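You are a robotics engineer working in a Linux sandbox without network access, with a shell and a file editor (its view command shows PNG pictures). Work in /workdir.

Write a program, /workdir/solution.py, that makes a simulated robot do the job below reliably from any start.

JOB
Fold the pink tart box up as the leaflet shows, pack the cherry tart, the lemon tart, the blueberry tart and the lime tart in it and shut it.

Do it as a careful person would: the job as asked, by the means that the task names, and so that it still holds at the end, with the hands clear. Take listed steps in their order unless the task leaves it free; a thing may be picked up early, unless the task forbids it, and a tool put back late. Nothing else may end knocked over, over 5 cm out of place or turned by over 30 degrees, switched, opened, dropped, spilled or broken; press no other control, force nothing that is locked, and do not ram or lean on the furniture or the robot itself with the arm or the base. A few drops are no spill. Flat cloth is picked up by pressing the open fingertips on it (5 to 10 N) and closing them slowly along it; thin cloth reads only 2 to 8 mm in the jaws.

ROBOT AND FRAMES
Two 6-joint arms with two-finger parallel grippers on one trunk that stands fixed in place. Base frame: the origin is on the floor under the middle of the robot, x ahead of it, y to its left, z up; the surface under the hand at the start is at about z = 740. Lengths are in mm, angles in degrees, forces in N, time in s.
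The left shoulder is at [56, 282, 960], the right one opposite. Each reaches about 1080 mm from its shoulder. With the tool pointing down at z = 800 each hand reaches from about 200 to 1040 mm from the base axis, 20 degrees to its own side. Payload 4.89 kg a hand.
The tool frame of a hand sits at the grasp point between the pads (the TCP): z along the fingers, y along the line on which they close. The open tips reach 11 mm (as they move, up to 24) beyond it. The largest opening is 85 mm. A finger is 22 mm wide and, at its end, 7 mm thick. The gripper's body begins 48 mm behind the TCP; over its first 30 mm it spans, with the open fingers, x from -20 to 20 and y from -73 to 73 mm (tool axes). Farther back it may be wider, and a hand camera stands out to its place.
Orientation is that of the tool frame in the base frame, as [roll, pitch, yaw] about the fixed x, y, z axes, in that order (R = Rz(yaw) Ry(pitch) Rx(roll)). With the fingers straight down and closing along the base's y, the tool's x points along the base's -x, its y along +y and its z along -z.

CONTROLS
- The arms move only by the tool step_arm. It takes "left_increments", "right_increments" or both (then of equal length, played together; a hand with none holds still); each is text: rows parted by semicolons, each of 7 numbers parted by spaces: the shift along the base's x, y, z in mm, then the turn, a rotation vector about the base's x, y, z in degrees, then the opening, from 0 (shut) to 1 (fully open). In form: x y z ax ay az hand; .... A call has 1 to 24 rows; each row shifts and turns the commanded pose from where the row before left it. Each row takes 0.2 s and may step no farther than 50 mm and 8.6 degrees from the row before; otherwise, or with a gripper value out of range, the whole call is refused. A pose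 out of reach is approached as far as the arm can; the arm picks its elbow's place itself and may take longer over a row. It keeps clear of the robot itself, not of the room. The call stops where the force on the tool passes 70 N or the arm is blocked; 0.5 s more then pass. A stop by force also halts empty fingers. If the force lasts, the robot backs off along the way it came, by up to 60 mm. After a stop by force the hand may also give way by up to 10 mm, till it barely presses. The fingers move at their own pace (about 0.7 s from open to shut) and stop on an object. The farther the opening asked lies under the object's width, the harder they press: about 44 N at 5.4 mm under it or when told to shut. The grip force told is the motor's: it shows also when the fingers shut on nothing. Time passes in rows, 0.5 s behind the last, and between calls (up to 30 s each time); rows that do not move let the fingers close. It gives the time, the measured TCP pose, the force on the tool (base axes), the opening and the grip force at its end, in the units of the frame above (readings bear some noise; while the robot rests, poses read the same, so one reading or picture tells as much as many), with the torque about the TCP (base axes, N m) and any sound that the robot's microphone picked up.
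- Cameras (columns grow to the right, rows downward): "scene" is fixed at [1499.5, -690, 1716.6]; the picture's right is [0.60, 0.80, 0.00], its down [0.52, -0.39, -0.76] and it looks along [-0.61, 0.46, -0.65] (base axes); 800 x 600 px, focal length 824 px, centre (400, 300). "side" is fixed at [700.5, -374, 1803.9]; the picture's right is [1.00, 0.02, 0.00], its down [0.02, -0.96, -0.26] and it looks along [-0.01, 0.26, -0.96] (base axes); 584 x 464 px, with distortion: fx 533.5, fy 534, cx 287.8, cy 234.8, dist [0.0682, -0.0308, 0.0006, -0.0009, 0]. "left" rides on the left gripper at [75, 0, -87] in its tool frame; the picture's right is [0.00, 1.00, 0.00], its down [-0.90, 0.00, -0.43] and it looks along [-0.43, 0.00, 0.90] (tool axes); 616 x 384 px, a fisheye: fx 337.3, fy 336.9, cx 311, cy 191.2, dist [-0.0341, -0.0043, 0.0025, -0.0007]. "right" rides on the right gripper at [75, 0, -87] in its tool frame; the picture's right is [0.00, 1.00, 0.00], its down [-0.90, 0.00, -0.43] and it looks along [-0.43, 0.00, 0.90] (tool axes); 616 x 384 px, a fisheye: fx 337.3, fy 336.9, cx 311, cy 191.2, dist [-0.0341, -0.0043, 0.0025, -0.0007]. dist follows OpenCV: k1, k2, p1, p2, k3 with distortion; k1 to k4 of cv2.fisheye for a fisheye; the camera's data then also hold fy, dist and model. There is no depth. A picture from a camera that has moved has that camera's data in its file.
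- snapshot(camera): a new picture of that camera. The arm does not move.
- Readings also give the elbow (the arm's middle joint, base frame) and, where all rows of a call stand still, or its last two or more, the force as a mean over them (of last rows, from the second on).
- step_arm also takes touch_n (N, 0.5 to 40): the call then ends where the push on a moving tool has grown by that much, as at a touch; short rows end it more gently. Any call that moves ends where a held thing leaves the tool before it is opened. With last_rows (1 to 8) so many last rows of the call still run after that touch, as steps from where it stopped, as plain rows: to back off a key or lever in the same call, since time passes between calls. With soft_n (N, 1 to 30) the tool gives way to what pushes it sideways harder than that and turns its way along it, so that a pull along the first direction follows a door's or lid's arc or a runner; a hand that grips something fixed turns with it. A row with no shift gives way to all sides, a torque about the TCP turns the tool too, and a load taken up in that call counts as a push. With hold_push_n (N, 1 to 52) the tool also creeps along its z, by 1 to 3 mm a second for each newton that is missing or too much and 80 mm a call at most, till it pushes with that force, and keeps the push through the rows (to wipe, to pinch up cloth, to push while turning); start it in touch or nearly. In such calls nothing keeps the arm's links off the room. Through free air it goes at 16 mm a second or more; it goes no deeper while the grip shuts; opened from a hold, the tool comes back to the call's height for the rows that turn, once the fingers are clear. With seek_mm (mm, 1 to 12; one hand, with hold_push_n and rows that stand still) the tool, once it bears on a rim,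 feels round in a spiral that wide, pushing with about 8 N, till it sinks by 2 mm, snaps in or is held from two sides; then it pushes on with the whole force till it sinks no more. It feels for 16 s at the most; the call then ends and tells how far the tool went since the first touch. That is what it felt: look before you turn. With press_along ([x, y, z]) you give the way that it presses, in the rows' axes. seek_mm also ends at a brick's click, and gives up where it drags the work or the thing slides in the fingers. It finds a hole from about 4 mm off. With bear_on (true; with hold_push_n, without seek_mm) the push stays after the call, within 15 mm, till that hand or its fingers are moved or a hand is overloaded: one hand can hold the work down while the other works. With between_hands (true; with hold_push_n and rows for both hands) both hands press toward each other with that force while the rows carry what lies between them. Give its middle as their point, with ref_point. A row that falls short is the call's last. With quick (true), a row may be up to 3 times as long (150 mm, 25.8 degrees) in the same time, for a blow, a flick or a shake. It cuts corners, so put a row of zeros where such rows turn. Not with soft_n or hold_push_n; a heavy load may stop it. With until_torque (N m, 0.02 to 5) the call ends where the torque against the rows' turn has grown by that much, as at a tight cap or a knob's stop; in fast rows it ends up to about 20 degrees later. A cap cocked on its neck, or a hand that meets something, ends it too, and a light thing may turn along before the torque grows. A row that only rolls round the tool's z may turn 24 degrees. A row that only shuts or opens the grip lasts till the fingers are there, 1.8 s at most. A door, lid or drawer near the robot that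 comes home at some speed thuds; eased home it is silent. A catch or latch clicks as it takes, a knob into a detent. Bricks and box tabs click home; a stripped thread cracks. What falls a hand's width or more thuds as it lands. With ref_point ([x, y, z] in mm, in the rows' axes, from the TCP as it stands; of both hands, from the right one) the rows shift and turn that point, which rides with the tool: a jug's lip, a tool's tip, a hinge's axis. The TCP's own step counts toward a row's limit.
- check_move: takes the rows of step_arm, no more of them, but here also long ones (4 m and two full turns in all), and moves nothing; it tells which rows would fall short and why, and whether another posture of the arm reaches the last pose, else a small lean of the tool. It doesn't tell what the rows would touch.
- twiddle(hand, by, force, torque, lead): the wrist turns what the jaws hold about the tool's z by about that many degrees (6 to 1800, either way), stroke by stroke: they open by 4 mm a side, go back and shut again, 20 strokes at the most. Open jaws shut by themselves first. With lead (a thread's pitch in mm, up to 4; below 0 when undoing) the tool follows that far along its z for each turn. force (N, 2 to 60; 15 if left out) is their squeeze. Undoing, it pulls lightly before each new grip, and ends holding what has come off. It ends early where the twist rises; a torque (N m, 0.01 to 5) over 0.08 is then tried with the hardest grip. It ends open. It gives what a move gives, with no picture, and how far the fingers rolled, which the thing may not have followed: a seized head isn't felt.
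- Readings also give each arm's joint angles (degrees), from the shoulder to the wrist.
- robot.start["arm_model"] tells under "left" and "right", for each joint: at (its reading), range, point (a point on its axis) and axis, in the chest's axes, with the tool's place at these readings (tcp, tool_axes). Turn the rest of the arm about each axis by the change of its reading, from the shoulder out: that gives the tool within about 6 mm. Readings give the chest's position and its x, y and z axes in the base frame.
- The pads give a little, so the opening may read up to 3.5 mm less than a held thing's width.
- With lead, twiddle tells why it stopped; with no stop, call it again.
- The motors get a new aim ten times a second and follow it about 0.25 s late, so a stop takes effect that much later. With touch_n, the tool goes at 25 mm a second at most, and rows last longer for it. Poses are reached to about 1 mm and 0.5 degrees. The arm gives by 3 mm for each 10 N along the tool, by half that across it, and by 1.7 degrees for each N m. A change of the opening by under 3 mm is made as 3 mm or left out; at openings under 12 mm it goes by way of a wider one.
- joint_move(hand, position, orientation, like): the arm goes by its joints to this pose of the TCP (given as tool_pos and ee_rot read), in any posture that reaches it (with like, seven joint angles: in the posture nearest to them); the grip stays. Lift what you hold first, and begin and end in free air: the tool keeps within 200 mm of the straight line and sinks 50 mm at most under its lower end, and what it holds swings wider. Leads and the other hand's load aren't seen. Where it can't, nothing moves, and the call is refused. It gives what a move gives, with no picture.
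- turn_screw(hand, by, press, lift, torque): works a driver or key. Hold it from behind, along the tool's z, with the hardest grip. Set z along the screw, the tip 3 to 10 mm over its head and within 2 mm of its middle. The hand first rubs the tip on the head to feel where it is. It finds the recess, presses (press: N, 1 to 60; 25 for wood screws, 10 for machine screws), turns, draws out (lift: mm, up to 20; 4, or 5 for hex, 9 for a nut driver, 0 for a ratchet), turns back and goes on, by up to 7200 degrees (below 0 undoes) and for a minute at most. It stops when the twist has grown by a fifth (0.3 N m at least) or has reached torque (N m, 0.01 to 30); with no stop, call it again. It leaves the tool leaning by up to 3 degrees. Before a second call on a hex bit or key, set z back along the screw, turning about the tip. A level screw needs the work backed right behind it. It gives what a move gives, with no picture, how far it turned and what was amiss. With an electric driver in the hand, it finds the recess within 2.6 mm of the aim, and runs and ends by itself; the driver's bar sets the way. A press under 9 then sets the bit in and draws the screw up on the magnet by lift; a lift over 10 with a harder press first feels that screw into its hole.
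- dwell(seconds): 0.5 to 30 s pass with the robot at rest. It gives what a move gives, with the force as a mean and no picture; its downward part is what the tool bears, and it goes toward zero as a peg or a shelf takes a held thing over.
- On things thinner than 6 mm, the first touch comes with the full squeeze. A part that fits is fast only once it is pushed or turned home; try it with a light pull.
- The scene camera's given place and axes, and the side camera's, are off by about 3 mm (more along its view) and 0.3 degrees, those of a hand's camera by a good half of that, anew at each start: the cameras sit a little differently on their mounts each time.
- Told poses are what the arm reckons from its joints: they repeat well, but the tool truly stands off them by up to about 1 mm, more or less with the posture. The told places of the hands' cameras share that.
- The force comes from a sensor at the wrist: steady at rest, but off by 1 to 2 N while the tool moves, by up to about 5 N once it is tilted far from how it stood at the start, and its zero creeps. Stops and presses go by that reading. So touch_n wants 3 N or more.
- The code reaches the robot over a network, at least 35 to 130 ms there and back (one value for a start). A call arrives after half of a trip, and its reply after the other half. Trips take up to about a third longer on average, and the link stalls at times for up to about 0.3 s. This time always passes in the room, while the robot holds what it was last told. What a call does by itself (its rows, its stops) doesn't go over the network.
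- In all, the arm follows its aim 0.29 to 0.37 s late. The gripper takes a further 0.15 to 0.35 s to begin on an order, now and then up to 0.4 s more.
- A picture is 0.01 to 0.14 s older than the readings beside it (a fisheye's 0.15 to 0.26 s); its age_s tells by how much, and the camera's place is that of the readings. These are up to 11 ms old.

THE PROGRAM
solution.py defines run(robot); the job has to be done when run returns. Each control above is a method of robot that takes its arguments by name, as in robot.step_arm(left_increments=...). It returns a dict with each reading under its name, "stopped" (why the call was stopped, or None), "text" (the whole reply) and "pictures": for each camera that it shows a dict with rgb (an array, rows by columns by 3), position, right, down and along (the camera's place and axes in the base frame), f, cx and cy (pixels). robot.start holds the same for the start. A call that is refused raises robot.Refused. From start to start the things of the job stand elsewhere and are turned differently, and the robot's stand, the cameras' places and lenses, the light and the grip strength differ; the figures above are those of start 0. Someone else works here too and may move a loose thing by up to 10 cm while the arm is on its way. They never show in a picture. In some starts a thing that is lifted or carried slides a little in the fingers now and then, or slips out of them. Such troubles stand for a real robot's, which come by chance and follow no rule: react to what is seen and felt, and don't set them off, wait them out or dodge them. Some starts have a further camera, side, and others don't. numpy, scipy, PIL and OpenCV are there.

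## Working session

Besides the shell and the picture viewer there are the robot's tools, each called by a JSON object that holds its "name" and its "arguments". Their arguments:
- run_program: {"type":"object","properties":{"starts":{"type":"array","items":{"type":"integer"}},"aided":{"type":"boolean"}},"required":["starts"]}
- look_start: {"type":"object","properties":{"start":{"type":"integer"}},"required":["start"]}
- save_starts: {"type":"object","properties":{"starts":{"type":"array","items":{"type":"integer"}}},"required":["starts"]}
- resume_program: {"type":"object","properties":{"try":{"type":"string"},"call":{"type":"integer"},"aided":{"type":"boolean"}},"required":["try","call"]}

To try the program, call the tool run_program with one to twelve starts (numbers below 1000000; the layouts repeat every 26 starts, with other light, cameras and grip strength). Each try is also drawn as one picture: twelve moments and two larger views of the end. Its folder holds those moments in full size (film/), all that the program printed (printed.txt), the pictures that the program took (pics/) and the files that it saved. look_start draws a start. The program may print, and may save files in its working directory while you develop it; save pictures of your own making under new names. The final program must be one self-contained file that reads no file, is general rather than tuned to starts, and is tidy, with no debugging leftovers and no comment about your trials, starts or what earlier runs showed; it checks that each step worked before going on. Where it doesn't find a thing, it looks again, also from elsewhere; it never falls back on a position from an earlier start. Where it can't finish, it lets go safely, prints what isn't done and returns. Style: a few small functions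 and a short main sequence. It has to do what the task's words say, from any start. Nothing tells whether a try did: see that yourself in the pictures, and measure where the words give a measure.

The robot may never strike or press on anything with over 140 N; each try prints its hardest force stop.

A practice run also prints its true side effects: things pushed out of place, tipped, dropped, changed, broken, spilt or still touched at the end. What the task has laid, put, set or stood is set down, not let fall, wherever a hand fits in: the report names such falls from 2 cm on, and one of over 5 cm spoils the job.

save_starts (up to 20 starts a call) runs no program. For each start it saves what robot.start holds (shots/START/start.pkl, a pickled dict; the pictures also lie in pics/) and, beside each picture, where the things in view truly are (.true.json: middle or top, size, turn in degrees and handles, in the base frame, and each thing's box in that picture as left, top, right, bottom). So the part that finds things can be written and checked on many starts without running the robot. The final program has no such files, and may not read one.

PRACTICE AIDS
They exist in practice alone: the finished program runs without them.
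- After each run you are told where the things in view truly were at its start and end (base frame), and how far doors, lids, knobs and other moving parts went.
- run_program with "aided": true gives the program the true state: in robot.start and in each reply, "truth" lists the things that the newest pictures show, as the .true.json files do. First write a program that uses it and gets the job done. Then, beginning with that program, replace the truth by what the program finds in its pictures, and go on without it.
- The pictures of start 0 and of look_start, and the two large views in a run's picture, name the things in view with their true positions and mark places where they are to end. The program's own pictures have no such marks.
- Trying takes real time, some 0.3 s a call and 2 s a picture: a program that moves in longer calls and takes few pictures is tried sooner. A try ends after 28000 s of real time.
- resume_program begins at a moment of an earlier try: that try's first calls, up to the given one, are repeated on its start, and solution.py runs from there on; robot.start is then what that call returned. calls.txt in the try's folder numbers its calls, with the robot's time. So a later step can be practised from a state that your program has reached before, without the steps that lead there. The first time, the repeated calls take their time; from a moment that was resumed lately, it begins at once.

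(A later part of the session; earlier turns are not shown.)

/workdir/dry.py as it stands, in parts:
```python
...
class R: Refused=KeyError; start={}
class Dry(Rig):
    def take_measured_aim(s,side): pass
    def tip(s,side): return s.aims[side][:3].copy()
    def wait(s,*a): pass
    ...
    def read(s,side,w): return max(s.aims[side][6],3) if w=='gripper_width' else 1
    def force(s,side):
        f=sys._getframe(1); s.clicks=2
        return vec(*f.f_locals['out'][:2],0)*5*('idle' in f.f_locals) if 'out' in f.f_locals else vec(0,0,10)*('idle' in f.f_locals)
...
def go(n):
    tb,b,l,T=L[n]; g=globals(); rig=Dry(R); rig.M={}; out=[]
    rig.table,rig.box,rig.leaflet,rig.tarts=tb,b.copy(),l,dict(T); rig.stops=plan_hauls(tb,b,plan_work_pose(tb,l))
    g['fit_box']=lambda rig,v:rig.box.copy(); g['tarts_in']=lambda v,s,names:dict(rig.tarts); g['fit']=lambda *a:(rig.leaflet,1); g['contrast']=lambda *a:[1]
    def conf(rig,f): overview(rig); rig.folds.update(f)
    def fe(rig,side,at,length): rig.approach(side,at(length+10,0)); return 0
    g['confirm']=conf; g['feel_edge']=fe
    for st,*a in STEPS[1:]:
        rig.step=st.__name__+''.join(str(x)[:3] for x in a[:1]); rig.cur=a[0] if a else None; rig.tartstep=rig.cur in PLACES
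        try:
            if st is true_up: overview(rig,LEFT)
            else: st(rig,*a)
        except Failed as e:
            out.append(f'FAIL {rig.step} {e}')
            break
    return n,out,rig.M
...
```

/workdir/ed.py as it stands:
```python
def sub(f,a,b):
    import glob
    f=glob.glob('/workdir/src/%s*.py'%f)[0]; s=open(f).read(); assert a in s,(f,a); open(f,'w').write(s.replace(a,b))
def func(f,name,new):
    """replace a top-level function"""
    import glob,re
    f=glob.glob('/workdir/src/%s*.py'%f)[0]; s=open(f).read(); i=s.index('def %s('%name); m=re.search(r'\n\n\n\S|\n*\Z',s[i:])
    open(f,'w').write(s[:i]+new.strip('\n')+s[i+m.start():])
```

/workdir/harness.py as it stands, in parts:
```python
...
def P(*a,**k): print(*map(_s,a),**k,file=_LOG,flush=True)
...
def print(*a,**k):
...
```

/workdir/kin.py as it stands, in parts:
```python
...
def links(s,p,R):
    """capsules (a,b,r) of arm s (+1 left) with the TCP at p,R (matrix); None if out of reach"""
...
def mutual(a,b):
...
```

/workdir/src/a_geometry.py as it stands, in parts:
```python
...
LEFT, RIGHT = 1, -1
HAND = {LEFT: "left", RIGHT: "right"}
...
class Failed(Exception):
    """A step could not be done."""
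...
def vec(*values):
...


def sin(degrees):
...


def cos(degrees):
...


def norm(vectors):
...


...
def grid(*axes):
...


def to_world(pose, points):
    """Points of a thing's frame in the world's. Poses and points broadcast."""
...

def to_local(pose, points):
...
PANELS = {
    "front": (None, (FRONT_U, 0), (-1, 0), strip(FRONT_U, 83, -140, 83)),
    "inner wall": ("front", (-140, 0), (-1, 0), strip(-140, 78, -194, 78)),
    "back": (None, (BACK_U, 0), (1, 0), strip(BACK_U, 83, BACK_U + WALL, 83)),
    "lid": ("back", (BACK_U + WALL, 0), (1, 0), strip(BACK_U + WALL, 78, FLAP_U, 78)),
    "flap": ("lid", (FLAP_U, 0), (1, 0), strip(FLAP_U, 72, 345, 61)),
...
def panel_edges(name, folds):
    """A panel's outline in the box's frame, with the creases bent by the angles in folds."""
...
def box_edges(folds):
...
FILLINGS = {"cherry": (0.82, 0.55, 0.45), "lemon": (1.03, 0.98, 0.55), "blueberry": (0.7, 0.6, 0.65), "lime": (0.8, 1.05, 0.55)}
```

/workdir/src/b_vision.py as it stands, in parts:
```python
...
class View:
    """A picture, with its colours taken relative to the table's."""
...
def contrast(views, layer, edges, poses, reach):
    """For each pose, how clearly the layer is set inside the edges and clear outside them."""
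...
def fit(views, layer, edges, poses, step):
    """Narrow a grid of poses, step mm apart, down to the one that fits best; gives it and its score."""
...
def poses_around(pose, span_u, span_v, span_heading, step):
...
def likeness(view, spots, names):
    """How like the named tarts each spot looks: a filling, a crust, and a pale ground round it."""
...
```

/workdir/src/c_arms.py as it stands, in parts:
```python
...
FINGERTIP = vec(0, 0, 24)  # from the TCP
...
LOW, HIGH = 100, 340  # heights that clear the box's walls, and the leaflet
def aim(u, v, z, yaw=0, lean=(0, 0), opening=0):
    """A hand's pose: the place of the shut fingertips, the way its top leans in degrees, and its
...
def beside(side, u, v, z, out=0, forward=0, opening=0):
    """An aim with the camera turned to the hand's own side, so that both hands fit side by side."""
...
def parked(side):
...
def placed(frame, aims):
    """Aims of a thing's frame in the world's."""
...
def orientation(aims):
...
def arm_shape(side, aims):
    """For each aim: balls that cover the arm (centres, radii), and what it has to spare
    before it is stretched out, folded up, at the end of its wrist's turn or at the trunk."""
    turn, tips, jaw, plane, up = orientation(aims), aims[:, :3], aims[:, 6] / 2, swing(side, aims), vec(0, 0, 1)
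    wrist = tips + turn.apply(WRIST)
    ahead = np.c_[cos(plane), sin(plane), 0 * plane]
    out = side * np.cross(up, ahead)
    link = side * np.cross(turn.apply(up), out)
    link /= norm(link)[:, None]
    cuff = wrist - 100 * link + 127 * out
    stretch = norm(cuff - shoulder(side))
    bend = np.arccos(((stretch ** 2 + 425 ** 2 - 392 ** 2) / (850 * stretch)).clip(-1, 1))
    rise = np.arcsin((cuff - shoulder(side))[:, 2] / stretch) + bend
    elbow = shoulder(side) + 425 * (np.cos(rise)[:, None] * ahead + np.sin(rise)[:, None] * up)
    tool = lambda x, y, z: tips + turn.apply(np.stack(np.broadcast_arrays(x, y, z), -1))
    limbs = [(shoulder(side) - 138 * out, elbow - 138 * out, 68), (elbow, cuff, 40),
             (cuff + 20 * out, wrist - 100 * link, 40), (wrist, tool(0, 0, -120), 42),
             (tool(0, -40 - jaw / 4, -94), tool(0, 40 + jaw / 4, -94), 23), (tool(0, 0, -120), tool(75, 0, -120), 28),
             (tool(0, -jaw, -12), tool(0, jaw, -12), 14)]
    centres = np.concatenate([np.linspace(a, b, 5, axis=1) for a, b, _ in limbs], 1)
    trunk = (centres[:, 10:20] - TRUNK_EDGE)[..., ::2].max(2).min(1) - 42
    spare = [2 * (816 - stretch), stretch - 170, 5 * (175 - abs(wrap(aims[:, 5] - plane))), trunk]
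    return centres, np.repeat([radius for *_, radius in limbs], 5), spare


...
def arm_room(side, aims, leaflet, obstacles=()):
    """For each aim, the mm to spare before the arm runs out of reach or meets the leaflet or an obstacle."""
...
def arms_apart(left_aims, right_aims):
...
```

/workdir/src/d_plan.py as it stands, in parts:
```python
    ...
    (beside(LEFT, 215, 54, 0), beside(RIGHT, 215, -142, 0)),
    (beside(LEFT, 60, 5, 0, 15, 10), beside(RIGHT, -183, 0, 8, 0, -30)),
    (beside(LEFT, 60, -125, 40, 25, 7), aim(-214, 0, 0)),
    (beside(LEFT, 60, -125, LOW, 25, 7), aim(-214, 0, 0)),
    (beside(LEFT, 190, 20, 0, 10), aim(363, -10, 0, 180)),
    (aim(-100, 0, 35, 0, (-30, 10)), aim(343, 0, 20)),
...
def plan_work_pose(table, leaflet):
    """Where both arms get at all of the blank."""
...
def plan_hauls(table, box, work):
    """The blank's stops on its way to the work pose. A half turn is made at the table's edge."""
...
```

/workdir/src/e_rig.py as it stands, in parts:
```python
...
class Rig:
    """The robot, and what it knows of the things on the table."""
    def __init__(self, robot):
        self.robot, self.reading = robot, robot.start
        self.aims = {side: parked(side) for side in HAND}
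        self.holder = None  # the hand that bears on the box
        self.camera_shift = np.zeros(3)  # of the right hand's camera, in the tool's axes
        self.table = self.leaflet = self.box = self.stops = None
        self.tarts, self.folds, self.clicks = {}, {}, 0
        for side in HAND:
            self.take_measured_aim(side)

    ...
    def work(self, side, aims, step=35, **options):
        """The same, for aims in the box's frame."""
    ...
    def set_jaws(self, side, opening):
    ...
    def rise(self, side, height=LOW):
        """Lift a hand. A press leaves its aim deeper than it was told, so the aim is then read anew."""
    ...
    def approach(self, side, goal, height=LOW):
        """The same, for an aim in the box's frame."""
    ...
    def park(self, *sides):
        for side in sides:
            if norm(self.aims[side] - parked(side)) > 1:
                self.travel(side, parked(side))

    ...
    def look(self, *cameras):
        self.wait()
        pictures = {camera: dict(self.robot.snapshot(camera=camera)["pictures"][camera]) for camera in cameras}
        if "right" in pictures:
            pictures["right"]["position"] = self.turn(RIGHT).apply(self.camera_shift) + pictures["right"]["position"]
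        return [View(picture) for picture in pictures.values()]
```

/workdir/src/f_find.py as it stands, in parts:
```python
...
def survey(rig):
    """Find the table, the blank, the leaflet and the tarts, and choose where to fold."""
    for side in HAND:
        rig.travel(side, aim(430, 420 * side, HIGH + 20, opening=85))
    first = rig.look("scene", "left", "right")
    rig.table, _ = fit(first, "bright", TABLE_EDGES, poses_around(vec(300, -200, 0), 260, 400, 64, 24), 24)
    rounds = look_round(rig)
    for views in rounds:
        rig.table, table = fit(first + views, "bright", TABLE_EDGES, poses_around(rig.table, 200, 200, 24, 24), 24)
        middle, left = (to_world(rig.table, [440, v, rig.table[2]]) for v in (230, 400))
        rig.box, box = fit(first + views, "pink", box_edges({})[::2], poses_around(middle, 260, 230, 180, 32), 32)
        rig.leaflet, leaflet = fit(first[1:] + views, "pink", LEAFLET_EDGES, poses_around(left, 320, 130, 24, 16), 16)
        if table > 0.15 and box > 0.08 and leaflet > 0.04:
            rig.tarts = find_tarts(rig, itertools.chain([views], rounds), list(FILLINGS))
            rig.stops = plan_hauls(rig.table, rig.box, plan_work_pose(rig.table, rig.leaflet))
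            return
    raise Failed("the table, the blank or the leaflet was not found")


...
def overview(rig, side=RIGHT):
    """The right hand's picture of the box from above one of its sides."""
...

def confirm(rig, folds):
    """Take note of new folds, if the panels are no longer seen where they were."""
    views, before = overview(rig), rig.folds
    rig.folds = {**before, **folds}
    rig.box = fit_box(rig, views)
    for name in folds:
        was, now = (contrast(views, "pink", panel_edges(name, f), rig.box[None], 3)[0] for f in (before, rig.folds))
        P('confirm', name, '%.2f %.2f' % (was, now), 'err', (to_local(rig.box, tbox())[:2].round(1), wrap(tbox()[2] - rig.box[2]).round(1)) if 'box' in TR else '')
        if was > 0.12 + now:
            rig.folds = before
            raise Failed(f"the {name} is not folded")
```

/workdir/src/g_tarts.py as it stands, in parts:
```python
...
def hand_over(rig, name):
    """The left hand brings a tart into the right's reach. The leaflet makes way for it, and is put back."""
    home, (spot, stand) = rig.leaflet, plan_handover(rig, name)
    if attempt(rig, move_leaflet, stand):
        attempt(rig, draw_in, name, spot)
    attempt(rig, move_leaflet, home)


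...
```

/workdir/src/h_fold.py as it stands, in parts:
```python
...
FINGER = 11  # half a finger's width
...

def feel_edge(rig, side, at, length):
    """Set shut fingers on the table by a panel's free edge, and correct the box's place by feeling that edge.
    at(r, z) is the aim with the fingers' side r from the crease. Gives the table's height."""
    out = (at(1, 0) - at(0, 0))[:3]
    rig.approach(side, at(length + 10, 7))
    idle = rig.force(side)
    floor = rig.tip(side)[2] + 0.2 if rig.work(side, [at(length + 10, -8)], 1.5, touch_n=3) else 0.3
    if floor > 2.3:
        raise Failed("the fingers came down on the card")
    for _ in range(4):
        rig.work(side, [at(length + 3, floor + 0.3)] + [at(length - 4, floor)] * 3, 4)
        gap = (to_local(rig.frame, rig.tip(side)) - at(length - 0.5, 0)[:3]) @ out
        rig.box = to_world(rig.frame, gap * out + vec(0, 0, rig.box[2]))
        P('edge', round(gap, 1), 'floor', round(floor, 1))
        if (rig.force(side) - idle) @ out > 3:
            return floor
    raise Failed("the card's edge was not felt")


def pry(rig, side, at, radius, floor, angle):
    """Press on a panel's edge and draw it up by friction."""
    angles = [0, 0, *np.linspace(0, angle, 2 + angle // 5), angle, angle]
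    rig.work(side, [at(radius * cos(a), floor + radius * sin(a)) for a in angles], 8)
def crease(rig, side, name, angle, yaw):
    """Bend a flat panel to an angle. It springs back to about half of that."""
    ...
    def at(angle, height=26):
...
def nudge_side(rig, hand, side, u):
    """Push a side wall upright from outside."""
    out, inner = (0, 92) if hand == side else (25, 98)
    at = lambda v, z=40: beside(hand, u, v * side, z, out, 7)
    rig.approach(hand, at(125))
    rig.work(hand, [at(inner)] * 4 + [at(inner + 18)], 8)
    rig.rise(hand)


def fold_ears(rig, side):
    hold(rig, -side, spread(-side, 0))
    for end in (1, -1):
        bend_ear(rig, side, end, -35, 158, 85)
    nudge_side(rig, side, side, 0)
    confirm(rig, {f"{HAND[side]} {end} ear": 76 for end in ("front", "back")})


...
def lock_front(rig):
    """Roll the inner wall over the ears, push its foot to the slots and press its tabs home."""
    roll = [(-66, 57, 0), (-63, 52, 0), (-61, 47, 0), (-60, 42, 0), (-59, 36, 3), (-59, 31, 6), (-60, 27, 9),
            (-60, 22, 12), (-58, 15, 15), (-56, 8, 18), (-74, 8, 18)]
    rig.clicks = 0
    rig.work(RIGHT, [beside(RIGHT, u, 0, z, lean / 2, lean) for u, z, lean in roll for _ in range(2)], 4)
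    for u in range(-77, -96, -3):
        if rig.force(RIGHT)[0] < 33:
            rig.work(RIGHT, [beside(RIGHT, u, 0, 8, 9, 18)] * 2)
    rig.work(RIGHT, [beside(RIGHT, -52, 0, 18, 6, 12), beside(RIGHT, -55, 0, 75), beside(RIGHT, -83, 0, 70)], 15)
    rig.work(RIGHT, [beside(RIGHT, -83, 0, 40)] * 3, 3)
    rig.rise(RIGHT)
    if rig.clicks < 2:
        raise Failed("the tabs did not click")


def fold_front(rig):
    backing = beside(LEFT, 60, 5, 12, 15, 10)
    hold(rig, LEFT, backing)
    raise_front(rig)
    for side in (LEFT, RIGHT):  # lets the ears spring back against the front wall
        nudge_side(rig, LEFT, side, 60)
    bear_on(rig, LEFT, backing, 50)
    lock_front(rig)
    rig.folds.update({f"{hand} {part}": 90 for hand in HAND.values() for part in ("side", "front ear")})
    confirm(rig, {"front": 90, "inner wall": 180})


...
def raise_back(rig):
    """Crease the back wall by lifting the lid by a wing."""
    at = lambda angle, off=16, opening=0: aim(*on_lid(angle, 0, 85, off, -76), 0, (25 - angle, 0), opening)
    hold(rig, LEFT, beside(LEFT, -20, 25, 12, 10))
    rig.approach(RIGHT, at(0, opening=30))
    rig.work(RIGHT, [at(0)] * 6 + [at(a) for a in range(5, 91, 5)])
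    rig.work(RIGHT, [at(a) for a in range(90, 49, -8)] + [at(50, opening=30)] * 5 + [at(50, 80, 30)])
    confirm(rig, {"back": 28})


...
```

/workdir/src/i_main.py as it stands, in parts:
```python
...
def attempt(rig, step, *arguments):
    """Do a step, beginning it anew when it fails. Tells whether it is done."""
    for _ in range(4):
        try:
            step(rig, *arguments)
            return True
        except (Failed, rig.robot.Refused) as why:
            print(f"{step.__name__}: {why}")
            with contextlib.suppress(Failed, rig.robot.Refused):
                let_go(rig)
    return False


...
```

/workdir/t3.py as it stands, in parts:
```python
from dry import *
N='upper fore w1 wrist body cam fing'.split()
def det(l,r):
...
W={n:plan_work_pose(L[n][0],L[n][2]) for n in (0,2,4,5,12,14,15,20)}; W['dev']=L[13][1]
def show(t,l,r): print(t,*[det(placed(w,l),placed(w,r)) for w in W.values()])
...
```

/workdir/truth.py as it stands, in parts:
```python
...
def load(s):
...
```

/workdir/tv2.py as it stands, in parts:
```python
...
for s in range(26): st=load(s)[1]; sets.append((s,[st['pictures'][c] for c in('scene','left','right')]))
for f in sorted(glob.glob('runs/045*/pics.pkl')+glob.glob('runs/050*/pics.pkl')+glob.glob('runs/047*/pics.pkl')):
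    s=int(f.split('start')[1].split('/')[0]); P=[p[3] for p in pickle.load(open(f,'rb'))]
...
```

```bash
cd /workdir && cat > exp.py <<'E'
def dev(robot):
    rig=Rig(robot); rng=np.random.default_rng(1); out=[]
    fmt=lambda rows:";".join(" ".join("%.3f"%v for v in r) for r in rows)
    def rows(path):
        path=np.array(path); t=orientation(path)
        return np.c_[np.diff(path[:,:3]-t.apply(FINGERTIP),axis=0),(t[1:]*t[:-1].inv()).as_rotvec(degrees=True),path[1:,6]/85]
    while len(out)<160:
        h=rng.uniform(-55,25); fr=vec(rng.uniform(450,720),rng.uniform(-250,0),h)
        l=placed(fr,beside(LEFT,0,0,rng.uniform(0,80),rng.uniform(-5,25),rng.uniform(-20,15),85))
        a=rng.uniform(-190,-70); r0=beside(RIGHT,0,0,rng.uniform(0,90),rng.uniform(0,10),rng.uniform(-30,20),85)
        if rng.random()<.3: r0[5]=rng.uniform(-30,180)
        rs=placed(fr,r0+np.outer(np.arange(400,0,-5),aim(cos(a),sin(a),0)))
        g=arms_apart(l[None],rs); i=np.argmax(g<-10)
        if i<23: continue
        rs=rs[i-22:i]
        if np.min(arm_shape(RIGHT,rs)[2])<10 or np.min(arm_shape(LEFT,l[None])[2])<10: continue
        L=[rig.aims[LEFT]]*2+[l]*22; R=[rig.aims[RIGHT],rs[0]]+list(rs)
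        r=robot.check_move(left_increments=fmt(rows(L)),right_increments=fmt(rows(R)))
        out.append((l,rs,r['text']))
    _pk.dump(out,open('meet.pkl','wb'))
    for o in out[:3]: P(o[2][:700])
E
./B exp.py
```

```text
(no output)
```

{"name": "run_program", "arguments": {"starts": [0], "aided": true}}

```text
start 0: the program ran to its end; ended at 26 s after 160 calls; force stops 0; side effects: none; picture: runs/056_start0/film.png
truly, at the start (base frame, mm): pink tart box middle [637.0, 1.0, 741.0], turned -105.0 degrees; cherry tart middle [314.0, -185.0, 750.0], turned 106.0 degrees; pink tart box inside top [639.0, 0.0, 743.0], turned -105.0 degrees; lemon tart middle [431.0, -176.0, 750.0], turned -176.0 degrees; blueberry tart middle [1084.0, 146.0, 750.0], turned -41.0 degrees; lime tart middle [950.0, 133.0, 750.0], turned 46.0 degrees; box leaflet middle [665.0, 276.0, 873.0], turned -2.0 degrees; pink tart box left front ear middle [556.0, 133.0, 741.0], turned to -0.0 degrees (shut 90.0, open 0.0); pink tart box left side middle [665.0, 104.0, 741.0], turned to -0.0 degrees (shut 90.0, open 0.0); pink tart box right front ear middle [501.0, -74.0, 741.0], turned to -0.0 degrees (shut 90.0, open 0.0); pink tart box right side middle [609.0, -103.0, 741.0], turned to -0.0 degrees (shut 90.0, open 0.0); pink tart box inner wall middle [473.0, 45.0, 741.0], turned to -0.0 degrees (shut 90.0, open 0.0); pink tart box wall top middle [501.0, 37.0, 741.0], turned to -0.0 degrees (shut 90.0, open 0.0); pink tart box front wall middle [529.0, 30.0, 741.0], turned to -0.0 degrees (shut 90.0, open 0.0); pink tart box right back ear middle [717.0, -131.0, 741.0], turned to 0.0 degrees (shut 90.0, open 0.0); pink tart box left back ear middle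 [773.0, 75.0, 741.0], turned to 0.0 degrees (shut 90.0, open 0.0)
truly, at the end (base frame, mm): pink tart box middle [637.0, 1.0, 741.0], turned -105.0 degrees; cherry tart middle [314.0, -185.0, 750.0], turned 106.0 degrees; pink tart box inside top [639.0, 0.0, 743.0], turned -105.0 degrees; lemon tart middle [431.0, -176.0, 750.0], turned -176.0 degrees; blueberry tart middle [1084.0, 146.0, 750.0], turned -41.0 degrees; lime tart middle [950.0, 133.0, 750.0], turned 46.0 degrees; box leaflet middle [665.0, 276.0, 873.0], turned -2.0 degrees; pink tart box left front ear middle [556.0, 133.0, 741.0], turned to -0.0 degrees (shut 90.0, open 0.0); pink tart box left side middle [665.0, 104.0, 741.0], turned to -0.0 degrees (shut 90.0, open 0.0); pink tart box right front ear middle [501.0, -74.0, 741.0], turned to -0.0 degrees (shut 90.0, open 0.0); pink tart box right side middle [609.0, -103.0, 741.0], turned to -0.0 degrees (shut 90.0, open 0.0); pink tart box inner wall middle [473.0, 45.0, 741.0], turned to -0.0 degrees (shut 90.0, open 0.0); pink tart box wall top middle [501.0, 37.0, 741.0], turned to -0.0 degrees (shut 90.0, open 0.0); pink tart box front wall middle [529.0, 30.0, 741.0], turned to -0.0 degrees (shut 90.0, open 0.0); pink tart box right back ear middle [717.0, -131.0, 741.0], turned to 0.0 degrees (shut 90.0, open 0.0); pink tart box left back ear middle [773.0, 75.0, 741.0], turned to 0.0 degrees (shut 90.0, open 0.0)
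truly, parts that move: pink tart box left front ear turns from 90 (shut) to 0 (open) degrees: -0 at the start, -0 to -0 on the way, -0 at the end; pink tart box left side turns from 90 (shut) to 0 (open) degrees: -0 at the start, -0 to -0 on the way, -0 at the end; pink tart box right front ear turns from 90 (shut) to 0 (open) degrees: -0 at the start, -0 to -0 on the way, -0 at the end; pink tart box right side turns from 90 (shut) to 0 (open) degrees: -0 at the start, -0 to -0 on the way, -0 at the end; pink tart box inner wall turns from 90 (shut) to 0 (open) degrees: -0 at the start, -0 to -0 on the way, -0 at the end; pink tart box wall top turns from 90 (shut) to 0 (open) degrees: -0 at the start, -0 to -0 on the way, -0 at the end; pink tart box front wall turns from 90 (shut) to 0 (open) degrees: -0 at the start, -0 to -0 on the way, -0 at the end; pink tart box right back ear turns from 90 (shut) to 0 (open) degrees: 0 at the start, 0 to 0 on the way, 0 at the end
```

```bash
cd /workdir; cat runs/056*/log.txt
```

```text
every row is in reach
every row is in reach
right hand would fall short: row 22, 23 (row 22: the arm would meet the other arm; short by 4.0 mm and 0.0 degrees; another posture of the arm reaches the last pose)
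calls 160
```

```bash
cd /workdir && cat > t7.py <<'E'
from t3 import *
import re,kin,collections
D=pickle.load(open('runs/056_start0/meet.pkl','rb')); R=collections.defaultdict(list); S=[]
caps=lambda s,a: kin.links(s,a[:3]-orientation(a).apply(FINGERTIP)+vec(0,0,740),orientation(a).as_matrix())[0]
for l,rs,t in D:
    m=re.search(r'right hand would fall short: row (\d+).*?\(row (\d+): the arm would meet the other arm; short by ([\d.]+)',t)
    if 'left hand' in t or (not m and 'every' not in t): R['other'].append(t[:0]); continue
    if m:
        i=int(m[2])-2
        if i<1: R['first'].append(det(l,rs[0])); continue
        r=rs[i]+(rs[i-1]-rs[i])*min(float(m[3]),5)/5
    else: r=rs[-1]
    S.append((l,r,bool(m)))
    d=det(l,r); k=kin.mutual(caps(1,l),caps(-1,r))
    R[('hit' if m else 'free',d[d.index('('):])].append(int(d[:d.index('(')]))
    R[('kin','hit' if m else 'free',k[1:])].append(k[0])
pickle.dump(S,open('meet.pkl','wb'))
for k,v in sorted(R.items(),key=str): print(k,sorted(v))
E
OMP_NUM_THREADS=1 python3 t7.py
```

```text
('free', '(body-body)') [-9, -9, -9, -9, -9, -9, -8, -8, -8, -8, -8, -8, -7, -7, -7, -6, -6, -6]
('free', '(body-cam)') [-7]
('free', '(body-fing)') [-7, -7, -6, -6]
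('free', '(body-wrist)') [-9, -9, -9, -9, -8, -8, -8, -8, -7, -7, -7, -7, -7, -7, -6, -6, -6]
('free', '(fing-body)') [-8, -6]
('free', '(fing-fing)') [-9, -9, -8, -8, -8, -8, -8, -7, -7, -7, -6, -6, -6, -6]
('free', '(wrist-body)') [-9, -9, -9, -9, -9, -9, -9, -9, -9, -9, -8, -8, -8, -8, -7, -7, -7, -6, -6, -5, -5, -5]
('free', '(wrist-fing)') [-9]
('free', '(wrist-wrist)') [-9, -9, -9, -9, -9, -9, -9, -9, -9, -8, -8, -8, -8, -8, -8, -8, -8, -8, -8, -8, -8, -7, -7, -7, -7, -7, -7, -7, -7, -7, -7, -7, -7, -7, -6, -6, -6, -6, -6, -6, -6, -6, -6, -6, -6, -5, -5, -5, -5, -5, -5, -5]
('hit', '(body-fing)') [-1, 0, 0]
('hit', '(w1-wrist)') [3, 8, 8, 10, 13, 13, 16, 18, 19, 19, 21, 25]
('hit', '(wrist-body)') [0, 0]
('hit', '(wrist-w1)') [0]
('hit', '(wrist-wrist)') [-2, -2, -1, -1, 0, 0, 0, 0, 6, 9, 9]
('kin', 'free', (5, 5)) [-11, -11, -11, -10, -10, -10, -10, -10, -10, -10, -10, -10, -9, -9, -9, -9, -9, -9, -9, -9, -9, -9, -9, -9, -9, -8, -8, -8, -8, -8, -8, -8, -8, -8, -8, -7, -7, -7, -7, -7, -7, -7, -7, -7, -7, -7, -6, -6, -6, -6, -6, -5, -3, -1, 5, 9]
('kin', 'free', (5, 6)) [2]
('kin', 'free', (5, 7)) [-11, -11, -11, -11, -11, -10, -10, -10, -10, -10, -9, -9, -9, -8, -8, -8, -7, -7, -7, -6, -5, -5, -5, -2, -2, 4, 17, 18]
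('kin', 'free', (7, 5)) [-11, -10, -10, -9, -9, -9, -9, -9, -9, -9, -9, -9, -8, -7, -7, -7, -7, -6, -6, 0, 4]
('kin', 'free', (7, 6)) [-7]
('kin', 'free', (7, 7)) [-10, -9, -9, -9, -8, -8, -8, -8, -8, -8, -8, -8, -7, -7, -7, -6, -6, -6, -5, 0, 1, 2, 11, 21]
('kin', 'hit', (4, 5)) [-4, -4, -3, -3, -2, -1, -1, 0, 1, 1, 1, 2, 2, 3, 5]
('kin', 'hit', (5, 4)) [-2]
('kin', 'hit', (5, 5)) [-5, -4, -3, -3, -3, -2, -2, -1, 9, 9, 9, 12]
('kin', 'hit', (5, 7)) [0]
```

```bash
cd /workdir && python3 - <<'E'
from ed import *
sub('c',"""             (cuff + 20 * out, wrist - 100 * link, 40), (wrist, tool(0, 0, -120), 42),
""","""             (cuff + 20 * out, wrist - 100 * link, 40), (wrist - 120 * link, wrist, 42),
             (tool(0, 0, -286), tool(0, 0, -120), 43),
""")
sub('c',"centres[:, 10:20]","centres[:, 10:25]")
E
sed -i "s/N='upper fore w1 wrist/N='upper fore w1 w2 wrist/" t3.py; OMP_NUM_THREADS=1 python3 t7.py | grep "^('hit"; time OMP_NUM_THREADS=1 python3 dry.py 10
```

```text
('hit', '(body-fing)') [0, 0]
('hit', '(w2-w2)') [-3]
('hit', '(w2-wrist)') [-6, -6, -5, -4, -4, -3, -3, -3, -2, -1, -1, 0, 0, 0, 0, 0, 1]
('hit', '(wrist-w2)') [-5]
('hit', '(wrist-wrist)') [-6, -5, -3, -3, -2, -1, 7, 8]
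1 FAIL stage_tarts no room to carry the tart
arms fold_front l nudge_side 1 14:-10
arms fold_front l nudge_side/travel 15 2:-11 4:-11 5:-11 0:-10 7:-10 16:-6 18:-6
arms fold_front r lock_front 9 15:-19 3:2 6:2 10:2 11:2 12:2 17:2
arms packblu r carry 1 5:6
arms shut r shut 2 25:8 11:10
arms stage_tarts r travel/rise 1 23:4
leaf fold_ears1 l bend_ear/travel 1 12:2
leaf stage_tarts l move_leaflet 4 0:-14 2:-14 5:-14 25:-14
reach fold_wing1 l crease 1 14:2
reach stage_tarts r carry/rise 1 3:3
real	0m55.022s
user	1m33.136s
sys	0m8.732s
```

```bash
cd /workdir; grep "bend_ear" runs/052*/log.txt | cut -c1-120; cat > t8.py <<'E'
from t3 import *
print({n:w.round() for n,w in W.items()})
A=beside(RIGHT,-68,0,62,0,-8)
for u,f in ((60,7),(65,15),(70,22)):
  for v,o,z in ((125,0,40),(110,0,100),(0,12,100),(-60,18,100),(-125,25,100),(-125,25,40)): show((u,f,v,z),beside(LEFT,u,v,z,o,f),A)
  print('room',[round(arm_room(LEFT,placed(w,[beside(LEFT,u,125,z,0,f) for z in (40,100)]),L[n if n!='dev' else 13][2]).min()) for n,w in W.items()])
for b in (beside(LEFT,60,5,0,15,10),beside(LEFT,68,0,0,20,12)):
  for r in (beside(RIGHT,-75,0,71),beside(RIGHT,-56,0,8,9,18),beside(RIGHT,-56,0,8,15,18),beside(RIGHT,-55,0,75),beside(RIGHT,-55,0,75,10)): show(r[:5],b,r)
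  print('room',[round(arm_room(LEFT,placed(w,[b]),L[n if n!='dev' else 13][2]).min()) for n,w in W.items()])
E
OMP_NUM_THREADS=1 python3 t8.py
```

```text
158 bend_ear l[53.8 55.7 29.5] w0/15.4 F[1 -1 0] | 1 1 -1  lbe=148 ls=70
159 bend_ear l[114.8 63.2 101.9] w0/16.0 F[0 -1 0] | 1 1 -1  lbe=76
161 bend_ear l[-52.9 55.3 29.2] w0/15.7 F[-1 -2 1] | 1 2 -1  lfe=146
162 bend_ear l[-113.4 63.7 102.3] w0/15.6 F[-0 -0 -1] | 1 2 -1  lfe=75
182 bend_ear r[53.2 -55.7 30.0] w0/11.5 F[1 -1 0] | 1 0 -0  ls=75 rbe=150 rs=70
183 bend_ear r[113.8 -63.1 103.1] w0/11.2 F[0 -1 0] | 1 0 -0  rbe=77
185 bend_ear r[-53.3 -55.9 29.1] w0/11.8 F[-0 -0 1] | 2 0 -0  rfe=149
186 bend_ear r[-113.7 -63.4 102.3] w0/11.5 F[-0 -1 1] | 2 0 -0  rfe=76
257 bend_ear r[47.9 -63.4 28.9] w0/11.1 F[3 6 2] | 2 -1 -0  rbe=172
258 bend_ear r[113.9 -55.8 102.0] w0/17.1 F[-0 -1 0] | 2 -1 -0  rbe=90
282 bend_ear l[47.3 63.1 27.6] w0/11.8 F[5 -7 1] | 1 1 -0  lbe=172
283 bend_ear l[113.4 56.2 101.1] w0/17.1 F[-0 0 0] | 1 1 -0  lbe=90
{0: array([534., -75., -20.]), 2: array([562., -26., -20.]), 4: array([ 500., -107.,  -32.]), 5: array([533.,  55., -16.]), 12: array([ 509., -194.,  -12.]), 14: array([ 455., -170.,  -45.]), 15: array([566., -40., -37.]), 20: array([ 542., -112.,   -8.]), 'dev': array([589., -87.,  -1.])}
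(60, 7, 125, 40) 68(w2-wrist) 59(w2-wrist) 55(w2-wrist) 55(w2-wrist) 100(body-body) 47(w2-wrist) 39(w2-wrist) 93(w2-wrist) 100(body-body)
(60, 7, 110, 100) 63(w2-wrist) 56(w2-wrist) 51(w2-wrist) 52(w2-wrist) 91(body-body) 44(w2-wrist) 37(w2-wrist) 88(w2-wrist) 91(body-body)
(60, 7, 0, 100) 27(w2-wrist) 21(w2-wrist) 18(w2-wrist) 19(w2-wrist) 37(body-body) 13(w2-wrist) 10(w2-wrist) 37(body-body) 37(body-body)
(60, 7, -60, 100) 10(w2-wrist) 5(w2-wrist) 3(w2-wrist) 4(w2-wrist) 35(w2-wrist) 0(w2-wrist) 1(w2-wrist) 29(w2-wrist) 35(w2-wrist)
(60, 7, -125, 100) 0(w2-w2) -3(w2-wrist) -4(w2-wrist) -4(w2-wrist) 17(w2-wrist) -3(w2-wrist) 0(w2-wrist) 13(w2-wrist) 17(w2-wrist)
(60, 7, -125, 40) -9(w2-wrist) -11(w2-wrist) -11(w2-wrist) -11(w2-wrist) 10(w2-wrist) -9(w2-wrist) -6(w2-wrist) 5(w2-wrist) 10(w2-wrist)
room [113, 104, 121, 111, 86, 60, 85, 80, 60]
(65, 15, 125, 40) 94(w2-wrist) 88(w2-wrist) 85(w2-wrist) 85(w2-wrist) 110(body-body) 79(w2-wrist) 73(w2-wrist) 110(body-body) 110(body-body)
(65, 15, 110, 100) 93(w2-wrist) 87(w2-wrist) 84(w2-wrist) 84(w2-wrist) 103(body-body) 79(w2-wrist) 74(w2-wrist) 103(body-body) 103(body-body)
(65, 15, 0, 100) 55(body-body) 55(body-body) 55(body-body) 55(body-body) 55(body-body) 55(w2-wrist) 53(w2-wrist) 55(body-body) 55(body-body)
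(65, 15, -60, 100) 49(w2-wrist) 47(w2-wrist) 46(w2-wrist) 46(w2-wrist) 56(body-body) 45(w2-wrist) 46(w2-wrist) 56(body-body) 56(body-body)
(65, 15, -125, 100) 40(w2-wrist) 39(w2-wrist) 39(w2-wrist) 39(w2-wrist) 53(w2-wrist) 40(w2-wrist) 35(fore-wrist) 50(w2-wrist) 53(w2-wrist)
(65, 15, -125, 40) 32(w2-wrist) 31(w2-wrist) 32(w2-wrist) 32(w2-wrist) 44(w2-wrist) 33(w2-wrist) 27(fore-wrist) 41(w2-wrist) 45(w2-wrist)
room [129, 116, 113, 125, 94, 60, 81, 87, 64]
(70, 22, 125, 40) 121(body-body) 119(w2-wrist) 116(w2-wrist) 116(w2-wrist) 121(body-body) 99(upper-wrist) 87(upper-wrist) 121(body-body) 121(body-body)
(70, 22, 110, 100) 114(body-body) 114(body-body) 114(body-body) 114(body-body) 114(body-body) 109(upper-wrist) 104(upper-wrist) 114(body-body) 114(body-body)
(70, 22, 0, 100) 72(body-body) 72(body-body) 72(body-body) 72(body-body) 72(body-body) 72(body-body) 72(body-body) 72(body-body) 72(body-body)
(70, 22, -60, 100) 72(body-body) 72(body-body) 72(body-body) 72(body-body) 72(body-body) 70(fore-wrist) 53(fore-wrist) 72(body-body) 72(body-body)
(70, 22, -125, 100) 78(w2-wrist) 78(w2-wrist) 72(fore-wrist) 78(w2-wrist) 86(w2-wrist) 44(fore-wrist) 29(fore-wrist) 84(w2-wrist) 86(w2-wrist)
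(70, 22, -125, 40) 70(w2-wrist) 70(w2-wrist) 63(fore-wrist) 71(w2-wrist) 77(w2-wrist) 38(fore-wrist) 15(fore-wrist) 75(w2-wrist) 78(w2-wrist)
room [139, 119, 105, 128, 91, 59, 77, 92, 66]
[-75.   0.  71.   0.   0.] 23(w2-wrist) 16(w2-wrist) 11(w2-wrist) 13(w2-wrist) 55(w2-wrist) 4(w2-wrist) -1(w2-wrist) 49(w2-wrist) 55(w2-wrist)
[-56.   0.   8.  18.  -9.] 6(body-body) 6(body-body) 6(body-body) 6(body-body) 6(body-body) 6(body-body) 6(body-body) 6(body-body) 6(body-body)
[-56.   0.   8.  18. -15.] 14(body-body) 14(body-body) 14(body-body) 14(body-body) 14(body-body) 14(body-body) 14(body-body) 14(body-body) 14(body-body)
[-55.   0.  75.   0.   0.] 14(w2-wrist) 5(w2-wrist) 0(w2-wrist) 1(w2-wrist) 47(w2-wrist) -8(w2-wrist) -15(w2-wrist) 40(w2-wrist) 47(w2-wrist)
[-55.   0.  75.   0. -10.] 44(w2-wrist) 37(w2-wrist) 32(w2-wrist) 33(w2-wrist) 53(body-body) 22(w2-wrist) 13(w2-wrist) 53(body-body) 53(body-body)
room [133, 123, 163, 131, 76, 89, 132, 96, 74]
[-75.   0.  71.   0.   0.] 45(w2-wrist) 38(w2-wrist) 34(w2-wrist) 35(w2-wrist) 67(body-body) 28(w2-wrist) 22(w2-wrist) 67(body-body) 67(body-body)
[-56.   0.   8.  18.  -9.] 14(body-body) 14(body-body) 14(body-body) 14(body-body) 14(body-body) 14(body-body) 14(body-body) 14(body-body) 14(body-body)
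[-56.   0.   8.  18. -15.] 22(body-body) 22(body-body) 22(body-body) 22(body-body) 22(body-body) 22(body-body) 22(body-body) 22(body-body) 22(body-body)
[-55.   0.  75.   0.   0.] 34(w2-wrist) 26(w2-wrist) 22(w2-wrist) 22(w2-wrist) 57(body-body) 14(w2-wrist) 7(w2-wrist) 57(body-body) 57(body-body)
[-55.   0.  75.   0. -10.] 62(w2-wrist) 55(w2-wrist) 51(w2-wrist) 51(w2-wrist) 62(body-body) 44(w2-wrist) 35(w2-wrist) 62(body-body) 62(body-body)
room [122, 112, 151, 120, 65, 76, 123, 80, 57]
```

```bash
cd /workdir && grep -h "^confirm" runs/05[124]*/log.txt | awk '{printf "%s %s %s %s %s; ", $2,$3,$4,$5,$6}' | sed 's/err[^;]*//g'; echo; cat > t9.py <<'E'
from dry import *
import collections
R=collections.defaultdict(list)
for d in sys.argv[1:]:
  for n,cam,fn,pic,T in pickle.load(open(d+'/pics.pkl','rb')):
    if fn=='overview' and 'box' in T:
        v=View(pic); b=vec(*T['box']['centre'][:2],T['box']['yaw']+90)
        f={k.replace('lid wing','wing').replace('lid flap','flap').replace('back wall','back').replace('front wall','front'):t['now'] for k,t in T.items() if 'now' in t}
        f['inner wall']=f.get('inner wall',0)+f.get('wall top',0)
        f={k:a for k,a in f.items() if a>15}
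        b,_=fit([v],'pink',box_edges(f),poses_around(b,12,12,3,12),12)
        for k in PANELS:
            if k not in f and ('ear' not in k or PANELS[k][0] in f): R[k].append(round(100*contrast([v],'pink',panel_edges(k,f),b[None],3)[0]))
for k,v in R.items(): print(k,sorted(v)[:12])
E
python3 t9.py runs/05[124]*
```

```text
right side 0.00 0.00 ; left side 0.00 0.28 ; left front ear 0.00 0.16; left back ear 0.00 0.00; right front ear 0.00 0.06; right back ear 0.00 0.06; front 0.03 0.42 ; inner wall 0.00 0.03 ; right wing 0.00 0.00 ; left wing 0.00 0.42 ; flap 0.07 0.55 ; back 0.11 0.21 ; right side 0.00 0.03 ; left side 0.00 0.25 ; left front ear 0.00 0.19; left back ear 0.00 0.00; right front ear 0.00 0.00; right back ear 0.00 0.00; left side 0.00 0.00 ; right side 0.00 0.07 ; left side 0.00 0.28 ; left front ear 0.07 0.21; left back ear 0.00 0.01; right front ear 0.00 0.10; right back ear 0.00 0.07; 
front [0, 0, 0, 0, 0, 0, 0, 0, 0, 0, 0, 0]
inner wall [1, 4, 4, 5, 13, 19, 21, 21, 22, 22, 23, 26]
back [0, 0, 0, 0, 0, 0, 0, 0, 0, 0, 0, 0]
lid [0, 0, 1, 1, 1, 2, 2, 2, 2, 2, 2, 2]
flap [5, 5, 8, 9, 10, 10, 13, 16, 19, 21, 21, 25]
left side [11, 24, 29, 30, 30, 30, 30, 31, 31, 31, 31, 31]
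left wing [2, 9, 10, 10, 10, 10, 10, 12, 13, 13, 18, 19]
right side [0, 18, 20, 22, 22, 24, 25, 28, 29, 31, 34, 38]
right wing [9, 9, 15, 16, 26, 27, 28, 29, 34, 35, 36, 37]
right front ear [0, 0, 0, 0, 0, 0, 0, 0, 0, 0, 0, 0]
right back ear [0, 0, 0, 0, 0, 0, 0, 0, 0, 0, 0, 0]
left front ear [0, 6, 6, 6, 17, 17, 18, 19, 19, 20, 20, 23]
left back ear [0, 0, 1, 5, 15, 17, 32, 35, 36, 44, 45, 46]
```

```bash
cd /workdir && python3 - <<'E'
from ed import *
sub('e','''        self.wait()
        pictures =''','''        self.wait()
        for side in set(HAND) - {self.holder}:  # the aims drift a little from call to call
            self.take_measured_aim(side)
        pictures =''')
sub('e',"if norm(self.aims[side] - parked(side)) > 1:","if norm(self.aims[side] - parked(side)) > 10:")
sub('e',"self.table = self.leaflet = self.box = self.stops = None","self.table = self.leaflet = self.box = self.work_pose = self.stops = None")
sub('f',"""            rig.stops = plan_hauls(rig.table, rig.box, plan_work_pose(rig.table, rig.leaflet))
""","""            rig.work_pose = plan_work_pose(rig.table, rig.leaflet)
            rig.stops = plan_hauls(rig.table, rig.box, rig.work_pose)
""")
func('h','feel_edge','''
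def feel_edge(rig, side, at, length):
    """Set shut fingers on the table by a panel's free edge, and correct the box's place if that edge is felt.
    at(r, z) is the aim with the fingers' side r from the crease. Gives the height at which they catch the edge."""
    out, seen = (at(1, 0) - at(0, 0))[:3], rig.box
    rig.approach(side, at(length + 10, 7))
    idle = rig.force(side)
    overhang = -to_local(rig.table, placed(rig.frame, at(length - FINGER, 0))[:3])[:2].min()
    floor = rig.tip(side)[2] + 0.2 if rig.work(side, [at(length + 10, -8)], 1.5, touch_n=3) else -2 * (overhang > 8)
    rig.take_measured_aim(side)
    if floor > 2.3:
        raise Failed("the fingers came down on the card")
    for _ in range(3):
        rig.work(side, [at(length + 3, floor + 0.3)] + [at(length - 4, floor)] * 3, 4)
        gap = (to_local(rig.frame, rig.tip(side)) - at(length - 0.5, 0)[:3]) @ out
        rig.box = to_world(rig.frame, gap * out + vec(0, 0, rig.box[2]))
        P('edge', round(gap, 1), 'floor', round(floor, 1), 'over', round(overhang))
        if (rig.force(side) - idle) @ out > 3:
            return floor
    rig.box = seen
    return floor
''')
sub('h',"rig.work(side, [at(length + 3, floor + 0.3)] +","rig.work(side, [at(length + gap, floor + 0.3) for gap in (10, 3)] +")
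sub('h',"at = lambda v, z=40: beside(hand, u, v * side, z, out, 7)","at = lambda v, z=40: beside(hand, u, v * side, z, out, u / 4)")
sub('h',"backing = beside(LEFT, 60, 5, 12, 15, 10)","backing = beside(LEFT, 68, -3, 12, 19, 13)")
sub('h',"beside(RIGHT, -55, 0, 75), beside","beside(RIGHT, -55, 0, 75, 10), beside")
sub('d',"""    (beside(LEFT, 60, 5, 0, 15, 10), beside(RIGHT, -183, 0, 8, 0, -30)),
    (beside(LEFT, 60, -125, 40, 25, 7), aim(-214, 0, 0)),
    (beside(LEFT, 60, -125, LOW, 25, 7), aim(-214, 0, 0)),
""","""    (beside(LEFT, 68, 0, 0, 19, 13), beside(RIGHT, -183, 0, 8, 0, -30)),
    (beside(LEFT, 68, 0, 0, 19, 13), beside(RIGHT, -75, 0, 71)),
    (beside(LEFT, 60, -125, 40, 25, 15), beside(RIGHT, -68, 0, 61, 0, -8)),
    (beside(LEFT, 60, -125, LOW, 25, 15), aim(-214, 0, 0)),
""")
sub('f','''def confirm(rig, folds):''','''def confirm(rig, folds, side=RIGHT):''')
sub('f',"views, before = overview(rig), rig.folds","views, before = overview(rig, side), rig.folds")
sub('f',"if was > 0.12 + now:","if was > max(0.12, now):")
sub('h','''for end in ("front", "back")})''','''for end in ("front", "back")}, -side)''')
func('i','let_go','''
def let_go(rig, side):
    opening = rig.aims[side][6]
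    if side != rig.holder and rig.read(side, "gripper_width") > 1 and opening < 60:
        rig.set_jaws(side, max(opening + 14, 40))
    rig.rise(side)
''')
sub('i','''            with contextlib.suppress(Failed, rig.robot.Refused):
                let_go(rig)
''','''            for retreat, side in ((let_go, LEFT), (let_go, RIGHT), (Rig.park, LEFT)):
                with contextlib.suppress(Failed, rig.robot.Refused):
                    retreat(rig, side)
''')
E
cat > t9.py <<'E'
from dry import *
for d in sys.argv[1:]:
  for n,cam,fn,pic,T in pickle.load(open(d+'/pics.pkl','rb'))[-11:]:
        v=View(pic); b=vec(*T['box']['centre'][:2],T['box']['yaw']+90); o=[]
        for k in FILLINGS:
            if k+' tart' not in T: continue
            p=vec(*T[k+' tart']['centre'][:2],0)
            if norm(p-b*vec(1,1,0))<80:
                near=p+grid(range(-6,7),range(-6,7),[0]); s=likeness(v,near,[k])[0]; o.append((k[:3],round(s.max(),2),(near[s.argmax()]-p)[:2]))
        print(n,fn,*o)
E
python3 t9.py runs/05[23]*; OMP_NUM_THREADS=1 python3 dry.py 12; cat t4.py
```

```text
338 hover_over
354 overview ('che', np.float64(-0.25), array([2., 1.]))
357 hover_over ('che', np.float64(-2.06), array([3., 6.]))
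373 overview ('che', np.float64(-0.36), array([3., 1.])) ('lem', np.float64(-0.68), array([-2.,  4.]))
376 hover_over ('che', np.float64(-2.12), array([-6., -6.])) ('lem', np.float64(-2.47), array([-6., -6.]))
391 overview ('che', np.float64(-0.35), array([3., 1.])) ('lem', np.float64(-0.93), array([-2.,  2.])) ('blu', np.float64(-0.43), array([ 1., -1.]))
394 hover_over ('che', np.float64(-2.12), array([-6., -6.])) ('lem', np.float64(-2.47), array([-6., -6.])) ('blu', np.float64(-2.08), array([-6., -6.]))
410 overview ('che', np.float64(-0.74), array([2., 1.])) ('lem', np.float64(-1.0), array([-2.,  2.])) ('blu', np.float64(-0.66), array([ 0., -6.])) ('lim', np.float64(-0.94), array([ 4., -4.]))
418 overview ('che', np.float64(-0.73), array([2., 0.])) ('lem', np.float64(-0.85), array([-2.,  1.])) ('blu', np.float64(-0.69), array([ 0., -6.])) ('lim', np.float64(-0.95), array([ 4., -4.]))
426 overview ('che', np.float64(-0.78), array([3., 1.])) ('lem', np.float64(-0.91), array([-2.,  3.])) ('blu', np.float64(-0.73), array([ 0., -2.])) ('lim', np.float64(-0.86), array([ 4., -4.]))
434 overview ('che', np.float64(-0.8), array([ 3., -1.])) ('lem', np.float64(-0.93), array([-2.,  1.])) ('blu', np.float64(-0.69), array([ 0., -1.])) ('lim', np.float64(-0.9), array([ 4., -4.]))
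410 overview ('che', np.float64(-0.62), array([2., 1.])) ('lem', np.float64(-0.71), array([-2.,  1.])) ('blu', np.float64(-0.64), array([ 0., -5.])) ('lim', np.float64(-0.86), array([ 3., -4.]))
430 overview ('che', np.float64(-1.37), array([-6., -3.])) ('lem', np.float64(-1.45), array([4., 1.])) ('blu', np.float64(-0.92), array([-6., -1.])) ('lim', np.float64(-1.3), array([-6., -1.]))
import dry,sys,numpy as np
_b=dry.best
def best(c,m,e,cost,w):
    mm=np.min(m,0); i=np.where(mm<0,-1e4+mm*100,np.minimum(mm,e)-cost).argmax()
    if 'tart' in w or 'leaf' in w: print(w[3:8],(c[i] if c.ndim<3 else c[i][:,2].max()).round(),'%.0f/%d'%(mm[i],np.array(m)[:,i].argmin()),end='; ')
    return _b(c,m,e,cost,w)
dry.best=best
for n in sys.argv[1:]: print('\n',n,end=' '); dry.go(int(n))multiprocessing.pool.RemoteTraceback: 
"""
Traceback (most recent call last):
  File "/workdir/dry.py", line 38, in go
    else: st(rig,*a)
          ~~^^^^^^^^
  File "<string>", line 963, in fold_ears
TypeError: go.<locals>.conf() takes 2 positional arguments but 3 were given
"""

The above exception was the direct cause of the following exception:

Traceback (most recent call last):
  File "/workdir/dry.py", line 45, in <module>
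    for n,out,M in Pool(4).map(go,[int(x) for x in sys.argv[2:]] or range(26)):
                   ~~~~~~~~~~~^^^^^^^^^^^^^^^^^^^^^^^^^^^^^^^^^^^^^^^^^^^^^^^^
TypeError: go.<locals>.conf() takes 2 positional arguments but 3 were given
```

```bash
cd /workdir && sed -i 's/def conf(rig,f): overview(rig)/def conf(rig,f,s=RIGHT): overview(rig,s)/; s/rig.stops=plan_hauls(tb,b,plan_work_pose(tb,l))/rig.work_pose=plan_work_pose(tb,l); rig.stops=plan_hauls(tb,b,rig.work_pose)/' dry.py; ./V 052 391 410; OMP_NUM_THREADS=1 python3 dry.py 12
```

```text
1 FAIL stage_tarts no room to carry the tart
arms fold_front r fe/travel 3 15:-7 14:-2 4:3
arms fold_front r lock_front 22 0:10 2:10 3:10 5:10 6:10 7:10 8:10
arms shut r shut 2 25:8 11:10
arms stage_tarts r locate_leaflet/travel 1 5:7
arms stage_tarts r travel/rise 1 23:3
leaf fold_ears1 l bend_ear/travel 1 12:-2
leaf stage_tarts l move_leaflet 4 0:-14 2:-14 5:-14 25:-14
reach stage_tarts r carry/rise 1 3:3
```

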